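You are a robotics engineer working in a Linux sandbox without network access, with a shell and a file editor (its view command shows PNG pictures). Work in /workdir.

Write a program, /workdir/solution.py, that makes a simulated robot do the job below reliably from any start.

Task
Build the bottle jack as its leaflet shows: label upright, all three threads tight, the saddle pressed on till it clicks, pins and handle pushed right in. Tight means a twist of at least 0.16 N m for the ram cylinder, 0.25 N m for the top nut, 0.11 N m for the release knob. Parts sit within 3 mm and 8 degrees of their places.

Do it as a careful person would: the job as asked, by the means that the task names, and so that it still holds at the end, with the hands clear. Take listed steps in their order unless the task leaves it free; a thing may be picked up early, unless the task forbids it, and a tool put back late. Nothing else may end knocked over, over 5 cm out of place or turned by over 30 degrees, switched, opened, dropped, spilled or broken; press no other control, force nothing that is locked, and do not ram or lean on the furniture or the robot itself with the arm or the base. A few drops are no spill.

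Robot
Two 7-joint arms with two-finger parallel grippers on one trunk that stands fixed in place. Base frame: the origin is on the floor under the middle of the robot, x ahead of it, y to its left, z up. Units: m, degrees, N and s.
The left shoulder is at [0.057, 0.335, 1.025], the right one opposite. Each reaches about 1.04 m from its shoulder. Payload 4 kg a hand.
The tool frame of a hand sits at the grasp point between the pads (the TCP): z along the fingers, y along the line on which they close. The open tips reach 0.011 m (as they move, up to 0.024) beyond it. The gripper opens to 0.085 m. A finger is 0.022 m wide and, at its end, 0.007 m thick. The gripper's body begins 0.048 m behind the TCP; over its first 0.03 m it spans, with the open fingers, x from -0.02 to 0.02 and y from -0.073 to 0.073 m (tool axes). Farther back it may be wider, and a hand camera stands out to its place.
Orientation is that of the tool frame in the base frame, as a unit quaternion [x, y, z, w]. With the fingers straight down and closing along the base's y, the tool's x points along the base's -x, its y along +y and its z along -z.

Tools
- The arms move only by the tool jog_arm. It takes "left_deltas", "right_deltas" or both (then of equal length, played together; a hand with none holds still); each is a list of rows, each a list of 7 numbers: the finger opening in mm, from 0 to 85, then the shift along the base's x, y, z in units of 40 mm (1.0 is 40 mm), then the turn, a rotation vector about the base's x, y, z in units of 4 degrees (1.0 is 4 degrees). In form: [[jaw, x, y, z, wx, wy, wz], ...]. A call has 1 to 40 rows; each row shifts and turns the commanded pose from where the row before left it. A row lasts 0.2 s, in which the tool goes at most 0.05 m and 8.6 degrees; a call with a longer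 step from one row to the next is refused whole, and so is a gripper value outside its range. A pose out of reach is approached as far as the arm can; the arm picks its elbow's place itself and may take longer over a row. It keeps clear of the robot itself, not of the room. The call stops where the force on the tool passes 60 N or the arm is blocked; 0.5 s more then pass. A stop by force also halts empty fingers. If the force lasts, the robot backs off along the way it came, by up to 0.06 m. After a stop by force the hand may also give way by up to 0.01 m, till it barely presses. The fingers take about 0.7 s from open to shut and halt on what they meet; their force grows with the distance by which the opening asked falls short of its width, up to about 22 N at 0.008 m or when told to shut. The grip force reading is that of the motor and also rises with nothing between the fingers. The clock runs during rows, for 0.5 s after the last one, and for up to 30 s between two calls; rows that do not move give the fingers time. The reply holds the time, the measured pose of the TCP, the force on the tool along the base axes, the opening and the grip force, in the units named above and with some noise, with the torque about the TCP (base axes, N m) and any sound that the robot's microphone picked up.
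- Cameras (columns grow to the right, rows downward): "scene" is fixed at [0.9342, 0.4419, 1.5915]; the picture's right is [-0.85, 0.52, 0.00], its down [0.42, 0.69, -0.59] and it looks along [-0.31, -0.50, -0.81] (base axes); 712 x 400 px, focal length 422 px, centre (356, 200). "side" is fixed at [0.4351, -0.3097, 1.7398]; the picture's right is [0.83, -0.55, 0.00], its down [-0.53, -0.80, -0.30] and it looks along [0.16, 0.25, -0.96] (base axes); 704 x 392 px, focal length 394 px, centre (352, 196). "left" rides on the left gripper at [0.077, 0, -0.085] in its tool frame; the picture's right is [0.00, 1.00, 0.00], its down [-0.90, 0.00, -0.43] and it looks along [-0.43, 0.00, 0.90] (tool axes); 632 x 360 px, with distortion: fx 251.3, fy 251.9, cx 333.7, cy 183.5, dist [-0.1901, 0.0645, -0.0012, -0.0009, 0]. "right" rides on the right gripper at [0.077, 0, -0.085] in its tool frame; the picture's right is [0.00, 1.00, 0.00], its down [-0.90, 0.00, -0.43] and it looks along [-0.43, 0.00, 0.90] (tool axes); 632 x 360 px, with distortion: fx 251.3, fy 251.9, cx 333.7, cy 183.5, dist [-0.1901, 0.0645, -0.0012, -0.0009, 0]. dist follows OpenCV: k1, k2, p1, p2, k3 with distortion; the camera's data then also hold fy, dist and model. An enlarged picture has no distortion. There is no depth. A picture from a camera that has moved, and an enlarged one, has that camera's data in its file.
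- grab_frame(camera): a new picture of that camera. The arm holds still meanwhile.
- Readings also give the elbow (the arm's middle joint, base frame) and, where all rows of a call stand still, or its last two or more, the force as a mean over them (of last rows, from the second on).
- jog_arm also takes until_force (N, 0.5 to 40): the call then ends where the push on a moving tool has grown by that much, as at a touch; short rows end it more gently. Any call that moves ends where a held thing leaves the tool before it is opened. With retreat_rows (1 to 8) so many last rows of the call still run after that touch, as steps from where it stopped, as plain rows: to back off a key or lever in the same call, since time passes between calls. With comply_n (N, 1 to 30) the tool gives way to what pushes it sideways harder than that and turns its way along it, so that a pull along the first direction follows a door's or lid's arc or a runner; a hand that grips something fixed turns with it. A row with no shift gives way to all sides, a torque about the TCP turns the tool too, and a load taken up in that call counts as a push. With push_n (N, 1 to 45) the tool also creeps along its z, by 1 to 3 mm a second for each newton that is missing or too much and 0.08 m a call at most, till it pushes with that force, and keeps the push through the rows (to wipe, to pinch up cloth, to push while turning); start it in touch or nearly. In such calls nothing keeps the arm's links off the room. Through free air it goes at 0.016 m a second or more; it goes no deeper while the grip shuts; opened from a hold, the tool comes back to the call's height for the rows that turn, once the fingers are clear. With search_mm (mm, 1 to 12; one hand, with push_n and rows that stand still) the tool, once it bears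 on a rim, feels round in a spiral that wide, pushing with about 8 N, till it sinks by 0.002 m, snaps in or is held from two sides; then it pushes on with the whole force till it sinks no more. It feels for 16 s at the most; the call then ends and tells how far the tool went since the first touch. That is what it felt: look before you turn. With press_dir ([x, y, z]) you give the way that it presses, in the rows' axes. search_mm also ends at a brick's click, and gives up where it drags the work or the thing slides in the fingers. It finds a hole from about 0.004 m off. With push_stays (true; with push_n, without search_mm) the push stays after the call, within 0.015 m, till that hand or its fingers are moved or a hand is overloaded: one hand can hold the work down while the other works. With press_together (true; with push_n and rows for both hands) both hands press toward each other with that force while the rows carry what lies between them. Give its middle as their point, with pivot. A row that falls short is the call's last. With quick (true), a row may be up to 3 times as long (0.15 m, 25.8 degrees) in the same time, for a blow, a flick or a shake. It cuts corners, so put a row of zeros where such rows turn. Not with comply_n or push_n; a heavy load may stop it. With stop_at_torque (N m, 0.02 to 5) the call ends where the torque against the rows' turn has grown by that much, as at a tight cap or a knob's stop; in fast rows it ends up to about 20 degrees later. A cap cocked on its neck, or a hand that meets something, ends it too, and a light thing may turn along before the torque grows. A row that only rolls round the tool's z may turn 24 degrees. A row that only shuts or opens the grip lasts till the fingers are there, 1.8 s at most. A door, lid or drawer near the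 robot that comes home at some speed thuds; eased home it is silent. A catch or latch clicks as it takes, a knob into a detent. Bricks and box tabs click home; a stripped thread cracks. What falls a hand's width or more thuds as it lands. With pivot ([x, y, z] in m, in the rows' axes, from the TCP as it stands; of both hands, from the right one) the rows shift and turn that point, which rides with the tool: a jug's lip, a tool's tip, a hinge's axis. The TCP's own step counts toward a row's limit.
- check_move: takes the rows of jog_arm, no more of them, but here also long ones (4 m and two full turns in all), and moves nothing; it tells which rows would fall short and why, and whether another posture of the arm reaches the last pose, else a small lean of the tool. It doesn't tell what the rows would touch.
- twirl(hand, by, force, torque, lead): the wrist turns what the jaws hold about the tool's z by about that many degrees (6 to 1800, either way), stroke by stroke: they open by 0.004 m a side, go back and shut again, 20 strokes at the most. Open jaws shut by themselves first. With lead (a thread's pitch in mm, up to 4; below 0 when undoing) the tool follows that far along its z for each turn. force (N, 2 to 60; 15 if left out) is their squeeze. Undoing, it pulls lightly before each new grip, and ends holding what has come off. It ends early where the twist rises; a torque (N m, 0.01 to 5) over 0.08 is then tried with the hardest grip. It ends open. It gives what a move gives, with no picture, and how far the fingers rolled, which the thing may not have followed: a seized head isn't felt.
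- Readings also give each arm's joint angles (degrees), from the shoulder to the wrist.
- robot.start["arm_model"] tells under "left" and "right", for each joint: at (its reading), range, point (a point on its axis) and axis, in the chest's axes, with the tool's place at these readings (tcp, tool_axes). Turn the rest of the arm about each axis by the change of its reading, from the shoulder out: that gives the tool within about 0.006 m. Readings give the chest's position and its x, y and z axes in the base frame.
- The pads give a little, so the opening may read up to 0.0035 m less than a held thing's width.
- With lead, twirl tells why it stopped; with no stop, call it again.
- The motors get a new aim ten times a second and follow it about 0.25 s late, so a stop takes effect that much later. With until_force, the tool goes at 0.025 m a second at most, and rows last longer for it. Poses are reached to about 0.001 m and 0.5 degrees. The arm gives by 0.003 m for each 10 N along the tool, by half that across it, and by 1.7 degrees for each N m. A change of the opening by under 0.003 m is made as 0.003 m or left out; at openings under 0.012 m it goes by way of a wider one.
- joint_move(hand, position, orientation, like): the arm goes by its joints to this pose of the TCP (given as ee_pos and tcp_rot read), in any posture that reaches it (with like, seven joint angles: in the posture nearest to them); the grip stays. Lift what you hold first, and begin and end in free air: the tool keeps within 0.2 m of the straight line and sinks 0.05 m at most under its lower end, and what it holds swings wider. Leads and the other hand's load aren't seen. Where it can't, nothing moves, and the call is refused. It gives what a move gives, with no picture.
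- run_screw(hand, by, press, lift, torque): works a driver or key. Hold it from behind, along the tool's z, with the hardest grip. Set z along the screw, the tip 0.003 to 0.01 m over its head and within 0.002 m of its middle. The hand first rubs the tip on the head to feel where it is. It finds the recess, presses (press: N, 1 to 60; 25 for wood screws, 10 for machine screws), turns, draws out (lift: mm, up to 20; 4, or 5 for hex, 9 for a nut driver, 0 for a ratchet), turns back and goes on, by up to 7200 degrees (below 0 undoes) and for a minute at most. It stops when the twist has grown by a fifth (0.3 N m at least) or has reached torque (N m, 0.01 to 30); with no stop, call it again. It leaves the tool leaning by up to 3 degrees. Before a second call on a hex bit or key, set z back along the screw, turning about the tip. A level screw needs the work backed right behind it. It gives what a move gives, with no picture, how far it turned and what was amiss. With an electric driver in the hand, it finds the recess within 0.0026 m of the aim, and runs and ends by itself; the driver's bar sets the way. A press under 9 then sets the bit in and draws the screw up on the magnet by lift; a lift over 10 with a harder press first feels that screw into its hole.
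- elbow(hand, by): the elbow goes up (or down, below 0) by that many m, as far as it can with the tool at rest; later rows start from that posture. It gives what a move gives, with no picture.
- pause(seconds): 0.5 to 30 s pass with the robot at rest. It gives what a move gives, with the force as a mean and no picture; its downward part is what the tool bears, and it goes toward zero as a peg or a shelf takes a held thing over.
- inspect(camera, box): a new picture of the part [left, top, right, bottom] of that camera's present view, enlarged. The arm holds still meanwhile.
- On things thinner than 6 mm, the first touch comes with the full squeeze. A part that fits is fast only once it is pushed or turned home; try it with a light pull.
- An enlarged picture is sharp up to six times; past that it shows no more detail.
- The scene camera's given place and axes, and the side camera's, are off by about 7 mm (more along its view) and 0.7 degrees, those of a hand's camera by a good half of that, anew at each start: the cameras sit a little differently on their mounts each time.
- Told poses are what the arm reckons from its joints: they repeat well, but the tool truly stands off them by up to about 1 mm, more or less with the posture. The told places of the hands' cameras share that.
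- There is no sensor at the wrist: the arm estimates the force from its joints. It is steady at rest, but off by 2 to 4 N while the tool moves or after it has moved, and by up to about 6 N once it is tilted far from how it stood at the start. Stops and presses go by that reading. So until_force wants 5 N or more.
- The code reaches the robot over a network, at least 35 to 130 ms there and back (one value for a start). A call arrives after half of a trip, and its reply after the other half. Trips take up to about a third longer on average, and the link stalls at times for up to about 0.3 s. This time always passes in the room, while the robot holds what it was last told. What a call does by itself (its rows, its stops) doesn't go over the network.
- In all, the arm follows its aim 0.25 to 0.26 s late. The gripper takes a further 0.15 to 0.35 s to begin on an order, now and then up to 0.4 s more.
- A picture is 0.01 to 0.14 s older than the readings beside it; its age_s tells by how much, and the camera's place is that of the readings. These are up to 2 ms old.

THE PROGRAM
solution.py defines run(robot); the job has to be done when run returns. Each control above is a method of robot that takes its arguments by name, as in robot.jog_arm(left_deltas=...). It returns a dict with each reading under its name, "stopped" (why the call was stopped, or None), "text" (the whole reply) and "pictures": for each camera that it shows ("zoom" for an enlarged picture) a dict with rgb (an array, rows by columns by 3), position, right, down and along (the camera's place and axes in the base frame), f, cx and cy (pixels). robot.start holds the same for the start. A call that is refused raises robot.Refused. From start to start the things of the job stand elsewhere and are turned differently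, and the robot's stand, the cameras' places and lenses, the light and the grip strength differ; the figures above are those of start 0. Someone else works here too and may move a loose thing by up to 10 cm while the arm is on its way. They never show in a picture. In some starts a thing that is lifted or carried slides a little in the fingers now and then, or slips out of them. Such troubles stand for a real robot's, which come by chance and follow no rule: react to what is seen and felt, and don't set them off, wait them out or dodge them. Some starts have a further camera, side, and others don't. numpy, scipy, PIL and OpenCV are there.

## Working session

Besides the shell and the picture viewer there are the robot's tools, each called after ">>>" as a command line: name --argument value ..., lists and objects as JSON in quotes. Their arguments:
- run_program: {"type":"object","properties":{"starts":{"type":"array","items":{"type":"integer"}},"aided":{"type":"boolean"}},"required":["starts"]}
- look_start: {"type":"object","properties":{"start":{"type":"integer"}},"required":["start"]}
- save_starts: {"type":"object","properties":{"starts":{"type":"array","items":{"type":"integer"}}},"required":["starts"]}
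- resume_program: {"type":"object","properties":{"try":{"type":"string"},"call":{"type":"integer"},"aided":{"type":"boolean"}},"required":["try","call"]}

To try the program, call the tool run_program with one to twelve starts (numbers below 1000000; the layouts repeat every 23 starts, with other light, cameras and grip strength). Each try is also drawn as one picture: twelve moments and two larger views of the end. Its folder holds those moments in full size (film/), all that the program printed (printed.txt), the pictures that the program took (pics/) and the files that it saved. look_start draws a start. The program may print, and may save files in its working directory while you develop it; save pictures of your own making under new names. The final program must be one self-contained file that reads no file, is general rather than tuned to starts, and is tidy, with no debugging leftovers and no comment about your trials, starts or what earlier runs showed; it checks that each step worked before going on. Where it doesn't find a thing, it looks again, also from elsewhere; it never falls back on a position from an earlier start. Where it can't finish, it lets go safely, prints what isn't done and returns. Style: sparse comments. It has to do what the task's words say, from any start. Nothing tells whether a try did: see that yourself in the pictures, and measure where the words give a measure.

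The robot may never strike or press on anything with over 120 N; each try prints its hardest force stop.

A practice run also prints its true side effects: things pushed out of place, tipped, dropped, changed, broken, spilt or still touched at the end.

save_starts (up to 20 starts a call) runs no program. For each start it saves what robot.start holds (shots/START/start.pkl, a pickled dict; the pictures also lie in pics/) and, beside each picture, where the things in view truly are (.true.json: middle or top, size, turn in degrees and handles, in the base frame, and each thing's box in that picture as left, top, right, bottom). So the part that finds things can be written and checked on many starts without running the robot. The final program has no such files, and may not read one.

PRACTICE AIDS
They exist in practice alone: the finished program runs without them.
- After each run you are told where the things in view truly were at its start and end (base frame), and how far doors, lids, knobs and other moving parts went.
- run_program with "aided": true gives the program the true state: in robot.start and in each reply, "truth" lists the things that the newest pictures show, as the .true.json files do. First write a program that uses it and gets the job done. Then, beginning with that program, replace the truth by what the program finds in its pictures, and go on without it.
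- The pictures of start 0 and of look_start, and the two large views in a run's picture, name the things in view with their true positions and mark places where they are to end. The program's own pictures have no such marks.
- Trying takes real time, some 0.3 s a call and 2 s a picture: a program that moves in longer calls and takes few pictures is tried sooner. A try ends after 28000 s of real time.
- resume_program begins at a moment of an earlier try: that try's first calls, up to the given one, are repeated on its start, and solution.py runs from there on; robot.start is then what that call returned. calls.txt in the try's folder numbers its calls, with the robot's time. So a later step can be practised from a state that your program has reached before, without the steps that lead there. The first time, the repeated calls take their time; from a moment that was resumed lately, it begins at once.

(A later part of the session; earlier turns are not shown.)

```bash
cd /workdir && cat src/30_arm.py
```

```text
# ---------------------------------------------------------------- the arms

PARKS = {"left": (0.32, 0.48, 1.14), "right": (0.32, -0.35, 1.14)}


class Trouble(Exception):
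    """A step went wrong in a way that calls for a fresh look and another try."""


class Stuck(Exception):
    """The job cannot go on."""


def upright(point, heading):
    """The pose with the fingers straight down and the camera looking along heading."""
    return frame(point, np.cross(Z, heading), -Z)


def zyz(R, sign):
    return np.c_[np.arctan2(sign * R[:, 1, 2], sign * R[:, 0, 2]), sign * np.arccos(np.clip(R[:, 2, 2], -1, 1)),
                 np.arctan2(sign * R[:, 2, 1], -sign * R[:, 2, 0])]


class Linkage:
    """The kinematics of one arm, for many postures at once."""
    SWIVELS = np.radians([0, -15, 15, -35, 35, -60, 60])
    NEAREST, FARTHEST = 0.27, 0.729

    def __init__(self, model, chest):
        self.zero, self.range = np.array(model["at"]), np.array(model["range"])
        self.points, self.axes = apply(chest, model["point"]), unit(model["axis"]) @ chest[:3, :3].T
        self.tool = chest @ frame(model["tcp"], *model["tool_axes"][1:])
        (tool,), (points,), (axes,) = self.forward(np.zeros(7))
        self.signs, self.upright = np.sign(axes @ (Y + Z)), tool[:3, :3]
        self.shoulder = np.r_[points[0, :2], points[1, 2]]
        self.upper, self.lower, self.hand = np.diff([*points[1::2, 2], tool[2, 3]])

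    def forward(self, q):
        """The tool's poses, and the points and directions of the joints' axes."""
        angles = np.radians(np.atleast_2d(q) - self.zero)
        T, points, axes = np.tile(EYE, (len(angles), 1, 1)), [], []
        for point, axis, a in zip(self.points, self.axes, angles.T):
            points.append(T[:, :3, :3] @ point + T[:, :3, 3])
            axes.append(T[:, :3, :3] @ axis)
            step = np.tile(EYE, (len(angles), 1, 1))
            step[:, :3, :3] = Rotation.from_rotvec(np.outer(a, axis)).as_matrix()
            step[:, :3, 3] = point - step[:, :3, :3] @ point
            T = T @ step
        return T @ self.tool, np.stack(points, 1), np.stack(axes, 1)

    def wrist(self, T):
        return T[..., :3, 3] - self.hand * T[..., :3, 2] - self.shoulder

    def reach(self, T):
        return np.linalg.norm(self.wrist(T), axis=-1)

    def ideal(self, T, swivel, flip):
        """The closed solution for an arm whose axes meet in the shoulder and in the wrist."""
        n = unit(self.wrist(T))
        d = np.clip(self.reach(T), 0.15, self.upper + self.lower - 1e-4)
        up = unit(Z - n * n[:, 2:])
        out = np.cos(swivel)[:, None] * up + np.sin(swivel)[:, None] * np.cross(n, up)
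        lift = np.arccos((self.upper ** 2 + d ** 2 - self.lower ** 2) / (2 * self.upper * d))[:, None]
        bend = np.arccos((d ** 2 - self.upper ** 2 - self.lower ** 2) / (2 * self.upper * self.lower))
        x, z = np.sin(lift) * n - np.cos(lift) * out, np.cos(lift) * n + np.sin(lift) * out
        upper = np.stack([x, np.cross(z, x), z], 2)
        lower = upper @ Rotation.from_rotvec(np.outer(bend, Y)).as_matrix()
        hand = lower.transpose(0, 2, 1) @ T[:, :3, :3] @ self.upright.T
        lean = np.where((z[:, :2] * n[:, :2]).sum(1) < 0, -1, 1)
        return np.degrees(np.c_[zyz(upper, lean), bend, zyz(hand, flip)]) * self.signs

    def postures(self, poses):
        """The ways to take the tool through these poses with one kind of posture, and the strain of each."""
        swivel, flip = (a.ravel() for a in np.meshgrid(self.SWIVELS, (1, -1)))
        wanted = np.tile(poses, (len(swivel), 1, 1))
        aim = wanted.copy()
        for _ in range(3):
            q = self.ideal(aim, np.repeat(swivel, len(poses)), np.repeat(flip, len(poses)))
            miss = wanted[:, :3, 3] - self.forward(q)[0][:, :3, 3]
            aim[:, :3, 3] += miss
        q = q.reshape(len(swivel), len(poses), 7)
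        room = np.minimum(q - self.range[:, 0], self.range[:, 1] - q).min((1, 2))
        smooth = np.abs(np.diff(q, axis=1)).max((1, 2), initial=0) < 45
        ok = (np.abs(miss).reshape(len(q), -1).max(1) < 3 * MM) & (room > 8) & smooth & (np.abs(q[..., 4]).max(1) < 115)
        straight = np.maximum(20 - np.abs(q[:, :, 3::2]), 0).max((1, 2))
        strain = np.abs(q[..., 2]).max(1) / 60 + np.maximum(25 - room, 0) / 12 + straight / 10
        return q[ok], strain[ok]

    def bones(self, points):
        ends = points[:, [1, 3, 5, 6]]
        return np.concatenate([np.linspace(ends[:, k], ends[:, k + 1], 7, axis=1) for k in range(3)], 1)

    def raised(self, q, by):
        for _ in range(4):
            (tool,), (points,), (axes,) = self.forward(q)
            J = np.r_[np.cross(axes, pos(tool) - points).T, 0.15 * axes.T]
            q = q + np.degrees(J.T @ np.linalg.solve(J @ J.T + 0.004 * np.eye(6), np.r_[by / 4, 0, 0, 0]))
        return np.clip(q, self.range[:, 0] + 5, self.range[:, 1] - 5)


class Arm:
    """One arm with its gripper and camera. The opening is in mm; aim is the pose last commanded."""

    def __init__(self, robot, name):
        start = robot.start
        self.robot, self.name, self.side = robot, name, 1 if name == "left" else -1
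        self.linkage = Linkage(start["arm_model"][name], frame(start["chest position"], *start["chest axes"][1:]))
        self.lens, self.mount = start["pictures"][name], MOUNT
        self.load, self.held, self.hold, self.white = None, EYE, None, None
        self.engaged = False
        self.read(start)
        self.aim, self.jaw = self.T, min(self.opening, 85)
        self.park = upright(PARKS[name], X - 0.6 * self.side * Y)
        postures, strain = self.linkage.postures([self.park])
        self.home, self.partner = postures[strain.argmin(), 0], None

    def read(self, reply):
        self.T = shift(reply[f"{self.name}_ee_pos"])
        self.T[:3, :3] = Rotation.from_quat(reply[f"{self.name}_tcp_rot"]).as_matrix()
        self.q = np.array(reply[f"{self.name}_joint angles"])
        self.opening, self.squeeze = reply[f"{self.name}_opening"] / MM, reply[f"{self.name}_grip_force"]
        self.force = np.array(reply[f"{self.name}_contact_force"])
        self.stop, self.text = reply["stopped"] or "", reply["text"]

    def order(self, control, aim, **arguments):
        try:
            self.read(getattr(self.robot, control)(**arguments))
        except self.robot.Refused as refusal:
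            raise Trouble(f"{control} was refused: {refusal}") from None
        self.aim = self.T if self.stop or aim is None else aim
        if self.load and "left the tool" in self.stop:
            self.opening = self.robot.pause(seconds=1)[f"{self.name}_opening"] / MM
        if self.load and self.opening < 2:
            self.lose()

    def lose(self):
        part, self.load = self.load, None
        raise Trouble(f"the {part.name} is no longer in the fingers")

    def jog(self, rows, aim, **options):
        rows = [[float(self.jaw), *map(float, row)] for row in rows]
        self.order("jog_arm", aim, **{f"{self.name}_deltas": rows}, **options)

    def grip(self, opening):
        self.jaw = min(opening, 85)
        self.jog([np.zeros(6)], self.aim)

    def glide(self, legs, touch=10):
        """Goes straight through the poses, each at its own mm a row, and tells whether nothing stopped it."""
        rows, last = [], self.aim
        for T, step in legs:
            way, swing = pos(T) - pos(last), np.degrees(rotvec(T[:3, :3] @ last[:3, :3].T))
            count = int(np.ceil(max(norm(way) / (step * MM), norm(swing) / 5, 0.1)))
            rows += [(np.r_[way / 0.04, swing / 4] / count, blend(last, T, (k + 1) / count)) for k in range(count)]
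            last = T
        for k in range(0, len(rows), 40):
            steps, poses = zip(*rows[k:k + 40])
            self.jog(steps, poses[-1], **({"until_force": touch} if touch else {}))
            if self.stop:
                return False
        return True

    def move(self, T, step=10, touch=None):
        return self.glide([(T, step)], touch)

    def swing(self, q, T=None):
        """Goes to the posture q by the joints, in pieces short enough to keep to that line."""
        stops = np.linspace(self.q, q, int(np.abs(q - self.q).max() / 45) + 2)[1:]
        poses = list(self.linkage.forward(stops)[0])
        for like, pose in zip(stops, poses if T is None else poses[:-1] + [T]):
            self.order("joint_move", pose, hand=self.name, position=pos(pose).tolist(),
                       orientation=Rotation.from_matrix(pose[:3, :3]).as_quat().tolist(), like=like.tolist())
            if self.stop:
                raise Trouble(f"the {self.name} arm {self.stop}")

    def rolled(self):
        found = re.search(r"rolled\D*?(\d+)", self.text)
        return max(int(found[1]), 30) if found else 100

    def fingers(self):
        pads, body = gripper(int(round(self.opening)))
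        return [s.moved(self.T) for s in pads + body[:-3]]

    def bulk(self, q):
        (tool,), (points,), _ = self.linkage.forward(q)
        ends = [points[1], points[3], points[5], apply(tool, Z * 0.02)]
        return [tube(0, radius, -20, norm(b - a) / MM + 20, frame(a, unit(b - a)[[1, 2, 0]] * (1, -1, 2), b - a))
                for a, b, radius in zip(ends, ends[1:], (60, 55, 110))]

    def box(self, points, border):
        """The part of the camera's picture that holds these points of the tool frame, as far as it sees them."""
        c = apply(inv(self.mount), points)
        xy = np.clip(c[:, :2] / np.maximum(c[:, 2:], 0.01), -2, 2)
        r2, (k1, k2) = (xy ** 2).sum(1, keepdims=True), self.lens["dist"][:2]
        size = np.array(self.lens["rgb"].shape[1::-1])
        uv = np.clip(xy * (1 + k1 * r2 + k2 * r2 ** 2) * self.lens["f"] + (self.lens["cx"], self.lens["cy"]), 0, size)
        half = size / 2 * np.clip(((np.ptp(uv, axis=0) + 2 * border) / size).max(), 1 / 6, 1)
        middle = np.clip((uv.min(0) + uv.max(0)) / 2, half, size - half)
        return [int(round(v)) for v in (*(middle - half), *(middle + half))]

    def enlarge(self, box):
        picture = self.robot.inspect(camera=self.name, box=box)["pictures"]["zoom"]
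        self.T = frame(pos(self.T), *(camera_pose(picture) @ inv(MOUNT))[:3, 1:3].T)
        return View(picture, self.T @ self.mount, self.fingers(), self.white)

    def shoot(self, points, border=8):
        return self.enlarge(self.box(apply(inv(self.T), points), border))

    def shoot_load(self, way):
        """A picture of the held part without its background, which shifts as the hand goes that way and back."""
        box, here = self.box(apply(self.held, self.load.shape.hull), 22), self.aim
        self.move(shift(way) @ here, 8)
        other = self.enlarge(box)
        self.move(here, 8)
        view = self.enlarge(box)
        view.keep_shared(other)
        return view

    def overlook(self, low, high):
        """A picture of the table between low and high, joined from enlarged ones."""
        xs, ys = (np.linspace(a, b, 4) for a, b in zip(low, high))
        patches = [np.array(list(product(xs[i:i + 2], ys[j:j + 2], [TABLE]))) for i, j in product(range(3), repeat=2)]
        view = mosaic([self.shoot(patch) for patch in patches], low, high, TABLE)
        self.white = view.white = view.neutral()
        return view

    def calibrate(self):
        """Finds how the camera truly sits on the hand from the pads in its pictures."""
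        to_camera, shots = inv(MOUNT), []
        for opening in (85, 45, 12):
            self.grip(opening)
            edges = pad_faces(self.opening)
            view = self.shoot(apply(self.T, edges.at), 22)
            view.T = EYE
            edges = Edges(apply(to_camera, edges.at), edges.along @ MOUNT[:3, :3], edges.weight)
            shots.append((view, edges, [apply(to_camera, p) for p in pad_patches(self.opening)]))
        ticks = np.arange(-12, 12.1, 0.8) * MM
        shifts = np.stack(np.meshgrid(ticks, ticks, ticks[::2] * 1.4), -1).reshape(-1, 3)
        contrast = sum(sign * np.log(view.colours(shifts[:, None] + patch).mean(2) + 30).mean(1)
                       for view, _, patches in shots for sign, patch in zip((1, -1), patches))
        found = solve(lambda T, spread: [match(view, T, edges, spread) for view, edges, _ in shots],
                      shift(shifts[contrast.argmax()]), slack(EYE, 4, 0.35), (0.8, 0.5, 0.3, 0.2, 0.15), 0.01)
        self.mount = MOUNT @ inv(found.T)
        return found.score > 0.4
```

```bash
cd /workdir && cat src/40_parts.py src/50_plan.py
```

```text
# ---------------------------------------------------------------- the parts, their places and the ways to hold them

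TABLE = 0.74
ROUND = range(0, 360, 15)
TILTS = range(-165, 181, 15)
Hold = namedtuple("Hold", "T width gap spot cost dip", defaults=(EYE,))


def pinches(width, length, F, spins=(0,), offsets=(0,), bites=(3, 6, 10), sides=(-5, 0, 5), tilts=TILTS, gap=12, toll=0):
    """Ways to pinch a strip along F's z axis; the fingertips go past the aim by bite, tilted about the closing axis."""
    tip, found = tip_reach(width), []
    strip = np.outer(np.linspace(-0.5, 0.5, 61) * length * MM, Z)
    for spin, offset, bite, side, tilt in product(spins, offsets, bites, sides, tilts):
        T = mm(z=offset) @ turn(Z, spin) @ turn(Y, 180 - tilt) @ mm(side, 0, bite - tip)
        x, _, z = apply(inv(T), strip).T / MM
        on = (abs(x) < 9) & (z < tip - 1) & (z > tip - 36)
        if on.mean() * length > 3.5:
            found.append(Hold(F @ T, width, gap, apply(F, strip[on].mean(0)), toll + 5 / (on.mean() * length) + abs(side) / 20))
    return found


def wall_pinches(radius):
    """Ways to take a ring's wall between the corners of the pads, which dip on to what it lies on.
    On a pedestal they close at a slant, so that one corner gets in between the ring and the spigot."""
    holds = []
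    for slant, tilt, side in product((0, 30, 35), (25, 35, 45), (1, -1)):
        wall = mm(0, side * radius, 2) @ turn(X, -side * slant) @ mm(z=1)
        tool = turn(Y, 180 + tilt) @ mm(11, 0, -tip_reach(4))
        dip = inv(tool) @ mm(0, side * slant / 30, -4.5) @ tool
        holds.append(Hold(wall @ tool, 4, 9, pos(wall), 0.5 * (slant == 30), dip))
    return holds


def pokes(top, tilts, opening=0, F=EYE):
    """Ways to set the fingertips, or their front edge, on the trailing end of a part."""
    end = F @ mm(z=top)
    return [Hold(end @ turn(Y, 180 - tilt) @ mm(-11 * np.sign(tilt), 0, -tip_reach(opening)), opening, 0, pos(end), 0) for tilt in tilts]


def twists(width, tips, gap=10):
    return [Hold(mm(z=tips + tip_reach(width)) @ turn(Y, 180), width, gap, Z * tips * MM, 0)]


def suits(shape, hold):
    """Whether the part keeps out of the fingers' way and off the rest of the hand."""
    points = apply(inv(hold.T), shape.hull)
    x, y, z = points.T / MM
    beside = abs(y) - hold.width / 2
    in_way = (abs(x) < 12) & (beside > 0.9) & (beside < hold.gap / 2 + 7.5) & (z < tip_reach(hold.width))
    at_palm = (abs(x) < 32) & (z < -46)
    return not (in_way | at_palm).any() and clearance(points, gripper(round(hold.width))[1], 2 * MM).min() > 0.6 * MM


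class Grips:
    """A set of holds, each of which may be taken at any of these spins about the part's z axis."""

    def __init__(self, holds, spins=ROUND):
        self.holds = holds
        self.tools = np.array([turn(Z, a) for a in spins])[:, None] @ np.array([hold.T for hold in holds])
        self.spots = np.array([apply(turn(Z, a), [hold.spot for hold in holds]) for a in spins])
        self.costs = np.array([hold.cost for hold in holds])
        self.corners = np.array([hand_corners(round(hold.width)) for hold in holds])

    def shun(self, failed):
        """Makes a hold that failed, and those like it, dearer."""
        gaps = np.array([apart(hold.T, failed.T) for hold in self.holds])
        self.costs = self.costs + np.exp(-((gaps / (6 * MM, 20)) ** 2).sum(1))


class Thing:
    """Something on the bench. Its rests are the ways that it can lie, each with the span of yaws that look different.
    A fit has to score more than bar to tell it from its empty seat."""

    def __init__(self, name, shape, rests, tints=(GREY,), seat=None, bar=0.36):
        self.name, self.shape, self.tints, self.seat, self.bar = name, shape, tints, seat, bar
        self.rests = [(self.grounded(R), span) for R, span in rests]
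        self.T, self.fitted, self.misses = None, False, []

    def grounded(self, R):
        x, y, _ = apply(R, self.shape.centre)
        return shift(-x, -y, -apply(R, self.shape.hull)[:, 2].min()) @ R

    @property
    def centre(self):
        return apply(self.T, self.shape.centre)

    @property
    def solids(self):
        return [] if self.T is None else self.shape.placed(self.T)


class Part(Thing):
    """A part of the jack. It goes down its z axis to goal, a pose on the base, and meets the part named into
    entry mm before that. It is let go at one of shorts mm before it and comes to rest drop mm before it."""

    def __init__(self, name, shape, rests, holds, goal, entry, shorts=(0,), into="base", spins=ROUND, clear=0,
                 drop=0, play=1.2, bias=0, middle=None, overhang=25, soft=False, **known):
        super().__init__(name, shape, rests, **known)
        self.holds, self.spins, self.goal, self.into, self.soft = holds, spins, goal, into, soft
        self.entry, self.clear, self.shorts, self.overhang = entry, max(entry, clear), shorts, overhang
        self.drop, self.play, self.bias = drop, play, bias
        self.middle = shape.centre if middle is None else np.array(middle) * MM
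        self.either_end = shape is CYLINDER

    @cached_property
    def grips(self):
        return Grips([hold for hold in self.holds() if self.soft or suits(self.shape, hold)], self.spins)

    def reversed(self):
        return self.T @ turn(Y, 180, self.shape.centre)


def tipped(*degrees):
    return [(turn(Y, d), 360 if d % 180 else 0) for d in degrees]


def pin(name, seat, y):
    return Part(name, PIN, tipped(84.5, 180), lambda: pinches(16, 9, mm(z=35), offsets=(0, 3, 6), bites=(4, 6, 9), gap=9),
                mm(20.5, y, 85) @ turn(Y, -90), 30, (7, 12), drop=12, middle=(0, 0, 24), tints=(YELLOW, GREY), bar=0.48,
                seat=("pump board", mm(-63, seat, 34.6) @ turn(Y, -90)))


def catalogue():
    """The boards, the base and the parts in the order of the leaflet."""
    flat, wood = [(EYE, 360)], (YELLOW, RED)
    lever_rests = flat + [(R, 360) for R in (turn(Y, 90), turn(Y, -90), turn(Y, 180), turn(X, 90), turn(X, -90))]
    return [
        Thing("seal board", SEAL_BOARD, flat, wood),
        Thing("pump board", PUMP_BOARD, flat, wood),
        Thing("base", BASE, flat, (RED,)),
        Part("release knob", KNOB, tipped(0, 62, 90, 180), lambda: pinches(25, 10, mm(z=21.5)),
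             mm(-43, -44, 17.5), 8, (3,), clear=10.5, drop=3, middle=(0, 0, 20), seat=("pump board", mm(98, 4, 6.5))),
        Part("O-ring", O_RING, tipped(0), lambda: wall_pinches(26),
             mm(z=19.8), 20, (16,), bias=1, soft=True, tints=None, bar=0.52, seat=("seal board", mm(-91, -45, 27))),
        Part("ram cylinder", CYLINDER, tipped(90, 0),
             lambda: pinches(31.8, 112, mm(z=59), offsets=(0, 12, 24, 48), bites=(6, 10, 18), sides=(0,)),
             mm(z=16), 14, (4.5,), drop=4.5, overhang=18, seat=("seal board", mm(91, -46, 6))),
        Part("oil tank", TANK, tipped(0, 90, 180),
             lambda: pinches(55.6, 98, mm(z=50), ROUND, (0, 25, 42), (10,), (0,), range(-135, 136, 15), gap=16),
             mm(z=23), 8, spins=(0,), clear=111, tints=(RED, YELLOW), seat=("seal board", mm(88, 42, 18))),
        Part("ram", RAM, tipped(0, 90, 180),
             lambda: pinches(24, 146, mm(z=74.5), offsets=(0, 15, 52, 62), bites=(5, 10), sides=(0,)),
             mm(z=16), 118, (0, 45), "ram cylinder", overhang=15, tints=(GREY, YELLOW), seat=("seal board", mm(8, 52, 6))),
        Part("top nut", NUT, [(EYE, 60), (turn(Y, 180), 0), *tipped(90)],
             lambda: pinches(44, 13, mm(z=19.5)) + pinches(56.4, 10, mm(z=6), (0, 15, 30, 45), toll=0.4),
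             mm(z=123), 42, (4,), "ram", range(0, 360, 60), drop=4, seat=("seal board", mm(2, -40, 18))),
        Part("wiper ring", WIPER, tipped(0), lambda: wall_pinches(14.6),
             mm(z=144.9), 20, (19,), "ram", soft=True, tints=None, bar=0.52, seat=("seal board", mm(-79, 52, 27))),
        Part("saddle", SADDLE, tipped(0, 40, 90, 180), lambda: pinches(36, 9, mm(z=15), bites=(1.5, 3, 6)),
             mm(z=155), 10, (1,), "ram", drop=1, middle=(0, 0, 14), seat=("pump board", mm(99, 66, 8))),
        Part("plunger", PLUNGER, [(EYE, 180), (turn(Y, 180), 180), (turn(Y, 90), 360), (turn(X, 87), 360)],
             lambda: pinches(12, 22, mm(z=68), (90,), (0, 4)) + pinches(20, 20, mm(z=67.5), (0,), (0, 4), toll=0.5),
             mm(0, -84, 16), 40, (0, 22), spins=(0, 180), middle=(0, 0, 46), tints=(GREY, YELLOW),
             seat=("pump board", mm(38, 65, 6))),
        Part("lever", LEVER, lever_rests,
             lambda: pinches(19, 56, mm(0, -15, 14) @ ALONG_Y, (90, 270), (-19, -9, 4, 18), (4, 8), (0,))
             + pinches(25, 56, mm(0, -15, 12.5) @ ALONG_Y, (0, 180), (-19, -9, 4, 18), (4,), (0,), toll=0.5),
             mm(0, -54, 74), 22, (0,), "plunger", (0,), play=0.7, middle=(0, -27, 14), seat=("pump board", mm(-24.5, 65, 18))),
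        pin("post pin", 62, -54),
        pin("plunger pin", 4, -84),
        Part("handle", HANDLE, tipped(88.7),
             lambda: pinches(15, 118, mm(z=60), offsets=(5, 20, 35, 45), bites=(5, 8), sides=(0,), tilts=range(-135, 136, 15)),
             mm(0, -97.3, 88) @ turn(X, 90), 38.2, into="lever", overhang=35, tints=(RED, GREY),
             seat=("pump board", mm(-95, -64.5, 37.5) @ ALONG_X))]


def room(base):
    """What stands round the work: the leaflet on its easel, the walls and the things at the far end of the bench."""
    return [block(0, 150, -310, 115, -20, 300, base @ mm(205) @ turn(Y, 22)), block(-260, 430, 380, 480, -10, 28, base),
            block(-260, 430, 480, 700, -10, 300, base), block(430, 600, -700, 700, -700, 1500, base),
            block(-700, 600, -700, -544, -700, 1500, base)]


# ---------------------------------------------------------------- planning

BACK = 40
HOVER = 12
Stance = namedtuple("Stance", "cost arm hold tool look postures")


def gaps(points, poses, solids, reach):
    """For each pose of the tool, how much room these points have to spare."""
    world = points[:, :3] @ poses[:, :3, :3].transpose(0, 2, 1) + poses[:, None, :3, 3]
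    return (clearance(world, solids, reach + points[:, 3].max()) - points[:, 3]).min(1)


class Site:
    """A pose T at which to take hold of a part or let go of it, over a top at level, with the way out for the part.
    The target of a site on the jack is the point that the hand's camera has to see past the part."""

    def __init__(self, part, T, out, level, solids, toll=0.0, target=None, grips=None, sweep=0, lean=EYE):
        self.part, self.T, self.out, self.level, self.solids, self.toll = part, T @ lean, out, level, solids, toll
        self.target, self.grips, self.sweep, self.lean = target, grips or part.grips, sweep, lean
        self.estimates, self.stances = {}, {}

    def estimate(self, arm):
        """The cost of each hold at each spin, going by tilt, reach, balance and the top alone."""
        if arm not in self.estimates:
            grips, linkage = self.grips, arm.linkage
            tools = self.T @ grips.tools
            tilt = np.degrees(np.arccos(np.clip(-tools[..., 2, 2], -1, 1)))
            wrist = linkage.wrist(tools)
            reach = np.max([np.linalg.norm(wrist + way, axis=-1) for way in (0, self.out, -BACK * MM * tools[..., :3, 2])], 0)
            lever = ((grips.spots - self.part.middle) @ self.T[:3, :3].T * np.cross(tools[..., :3, 1], Z)).sum(-1)
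            lever = np.abs(lever) / (self.part.overhang * MM) * self.out.any()
            cost = grips.costs + (tilt / 55) ** 2 + (np.maximum(reach - 0.68, 0) / 0.035) ** 3 + lever ** 2
            cost += (np.maximum(-arm.side * wrist[..., 1] - 0.35, 0) / 0.15) ** 2
            ok = (tilt < 76) & (lever < 1.5)
            if self.target is not None:
                cost += 2 * np.maximum(tools[..., :3, 0] @ self.T[:3, 2], 0)
            elif self.out.any() and not self.part.soft:
                ok &= np.abs(tools[..., 2, 1]) < 0.27
                cost += 4 * np.abs(tools[..., 2, 1])
            ok &= (reach < linkage.FARTHEST) & (np.linalg.norm(wrist, axis=-1) > linkage.NEAREST)
            corners, up = grips.corners[np.nonzero(ok)[1]], tools[ok][:, None, 2]
            ok[ok] = ((corners[..., :3] * up[..., :3]).sum(-1) + up[..., 3] - corners[..., 3]).min(1, initial=9) > self.level
            self.estimates[arm] = np.where(ok, cost, np.inf).astype(np.float32)
        return self.estimates[arm]

    def stance(self, arm, index):
        """The best way for that arm to take that hold here, with all obstacles and its joints' limits weighed."""
        if (arm, index) not in self.stances:
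            costs, best = self.estimate(arm)[:, index], Stance(np.inf, *[None] * 5)
            for spin in np.argsort(costs):
                if costs[spin] + 0.3 >= best.cost:
                    break
                found = self.weigh(arm, self.grips.holds[index], self.T @ self.grips.tools[spin, index], costs[spin])
                best = found if found and found.cost < best.cost else best
            self.stances[arm, index] = best
        return self.stances[arm, index]

    def weigh(self, arm, hold, tool, cost):
        near = [tool @ turn(Z, a) for a in np.linspace(0, self.sweep, 1 + abs(self.sweep) // 15)]
        near += [tool @ mm(z=-d) for d in (BACK / 2, BACK)]
        points = hand_points(round(hold.width + hold.gap), False)
        spare = gaps(points, np.array(near), self.solids, 6 * MM).min()
        shut = gaps(hand_points(round(hold.width), False), tool[None], self.solids, 6 * MM)[0]
        if spare < 0 or self.out.any() and shut < (-0.9 if self.part.soft else 0.5) * MM:
            return None
        look = self.lookout(hold, tool)
        away = [shift(self.out / 2) @ tool, shift(self.out) @ tool, look] if self.out.any() else []
        if away and gaps(hand_points(round(hold.width), True), np.array(away), self.solids, MM).min() < 0:
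            return None
        postures, strain = arm.linkage.postures(np.array([near[-1], *near[:-2], *away]))
        if len(postures):
            bones = arm.linkage.bones(arm.linkage.forward(postures.reshape(-1, 7))[1]).reshape(len(postures), -1, 3)
            apart_from = clearance(bones, arm.partner.bulk(arm.partner.home), 0.12) - 0.025
            free = np.min([clearance(bones, self.solids, 0.1), bones[..., 2] - TABLE, apart_from], (0, 2)) > 0.075
            postures, strain = postures[free], strain[free]
        if not len(postures) or arm.linkage.reach(look) > arm.linkage.FARTHEST:
            return None
        high = points[apply(tool, points[:, :3])[:, 2] > self.level + 9 * MM]
        crowding = max(1 - gaps(high, tool[None], self.solids, 6 * MM)[0] / (6 * MM), 0)
        return Stance(cost + crowding + strain.min() / 2, arm, hold, tool, look, postures[strain < strain.min() + 0.7])

    def lookout(self, hold, tool):
        """Where the hand waits with the part: at the end of the way out, or beside it so that the target shows."""
        hover = shift(self.out) @ tool
        if self.target is None:
            return hover
        axis = self.T[:3, 2]
        aside = unit(np.cross(axis, np.cross(axis, tool[:3, 0])))
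        screens = [s.moved(hover) for s in gripper(round(hold.width))[0]] + self.part.shape.placed(shift(self.out) @ self.T)
        offsets = np.r_[np.outer((0, 12, 24, 36), aside), np.outer((26, -26), np.cross(axis, aside))] * MM
        seen = ~hidden(self.target - offsets - aside * 3 * MM, pos(hover @ MOUNT), screens)
        return shift(offsets[seen.argmax()]) @ hover

    def best(self, arms):
        """The best stance here over all holds."""
        choices = sorted((cost, k, index) for k, arm in enumerate(arms) for index, cost in enumerate(self.estimate(arm).min(0)))
        best = Stance(np.inf, *[None] * 5)
        for cost, k, index in choices:
            if cost + 0.3 >= best.cost:
                break
            best = min(best, self.stance(arms[k], index), key=lambda stance: stance.cost)
        return best


Move = namedtuple("Move", "total start end pick place")


def first_move(starts, stops, goals, arms):
    """The first move of the cheapest chain of up to three that takes a part from a start over stops to a goal."""
    sites = starts + stops + goals
    costs = np.array([[site.estimate(arm).min(0) + 0.5 for arm in arms] for site in sites])
    shape, costs = costs.shape[1:], costs.reshape(len(sites), -1)
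    tolls, known = np.array([site.toll for site in sites]), set()
    for _ in range(2500):
        at, legs, ends = np.where(np.arange(len(sites)) < len(starts), tolls, np.inf), [], []
        for _ in range(3 if stops else 1):
            taken = at[:, None] + costs
            given = taken.min(0) + costs
            at = given.min(1) + tolls
            legs.append((taken.argmin(0), given.argmin(1)))
            ends.append(at[-len(goals):].copy())
            at[:len(starts)] = at[-len(goals):] = np.inf
        last, goal = np.unravel_index(np.argmin(ends), np.shape(ends))
        if ends[last][goal] == np.inf:
            return None
        site, chain = len(sites) - len(goals) + goal, []
        for came, holds in legs[last::-1]:
            chain += [(site, holds[site]), (came[holds[site]], holds[site])]
            site = chain[-1][0]

        def stance(site, hold):
            k, index = np.unravel_index(hold, shape)
            return sites[site].stance(arms[k], index)
        fresh = [link for link in [chain[0], *chain[:0:-1]] if link not in known]
        if not fresh:
            return Move(ends[last][goal], sites[chain[-1][0]], sites[chain[-2][0]], stance(*chain[-1]), stance(*chain[-2]))
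        known.add(fresh[0])
        costs[fresh[0]] = stance(*fresh[0]).cost
    return None


def find_route(arm, targets, solids):
    """Postures that take the arm, and what it holds, to one of the target postures clear of everything."""
    linkage, points = arm.linkage, hand_points(round(arm.opening), True)
    if arm.load:
        points = np.r_[points, np.c_[apply(arm.held, arm.load.shape.hull[::3]), 0 * arm.load.shape.hull[::3, 0]]]
    solids = solids + [block(-700, 700, -900, 900, -100, 0, shift(0.9, 0, TABLE))]
    targets = sorted(targets, key=lambda q: np.abs(q - arm.q).max() + np.abs(q - arm.q).sum() / 3)

    def passes(a, b, ends, spare, ramp):
        tools, joints, _ = linkage.forward(np.linspace(a, b, int(np.abs(b - a).max() / 2.5) + 2))
        gone = np.abs(tools[:, None] - ends)[..., :3, :].max(2) @ (0.04, 0.04, 0.04, 1)
        need = np.minimum((spare + ramp * gone).min(1), 25 * MM)
        bones = linkage.bones(joints)
        return ((linkage.reach(tools) < 0.733).all() and (bones[:, -1, 0] > 0.12).all()
                and clearance(bones, solids, 0.1).min() > 0.06 and (gaps(points, tools, solids, 25 * MM) >= need).all())

    def lifted(q, rise, back):
        tool = linkage.forward(q)[0][0]
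        inward = -unit(linkage.wrist(tool) * (1, 1, 0)) * (linkage.reach(tool) > 0.62)
        return linkage.raised(q, rise * unit(Z + inward / 3 - back * tool[:3, 2]))

    rng = np.random.default_rng(0)
    rises = [(0, 0), (0.06, 0), (0, 0.06), (0.06, 0.06), (0.12, 0.06), (0.06, 0.12), (0.14, 0.14), (0.22, 0.22)]
    for k, (first, second) in enumerate(rises + list(rng.uniform(0.03, 0.25, (60, 2)))):
        for q, back in product(targets[:2], (0, 4)):
            ends = linkage.forward([arm.q, q])[0]
            spare = np.minimum(gaps(points, ends, solids, 25 * MM) * 0.6, 25 * MM) - MM
            vias = [lifted(end, rise, back) for end, rise in ((arm.q, first), (q, second)) if rise]
            if k >= len(rises):
                vias.insert(1, lifted(np.mean(vias, axis=0) + rng.normal(0, 12, 7), 0.1, 0))
            if all(passes(a, b, ends, spare, 3 / (15 + k)) for a, b in zip([arm.q, *vias], [*vias, q])):
                return [*vias, q]
    raise Trouble(f"there is no clear way for the {arm.name} arm")
```

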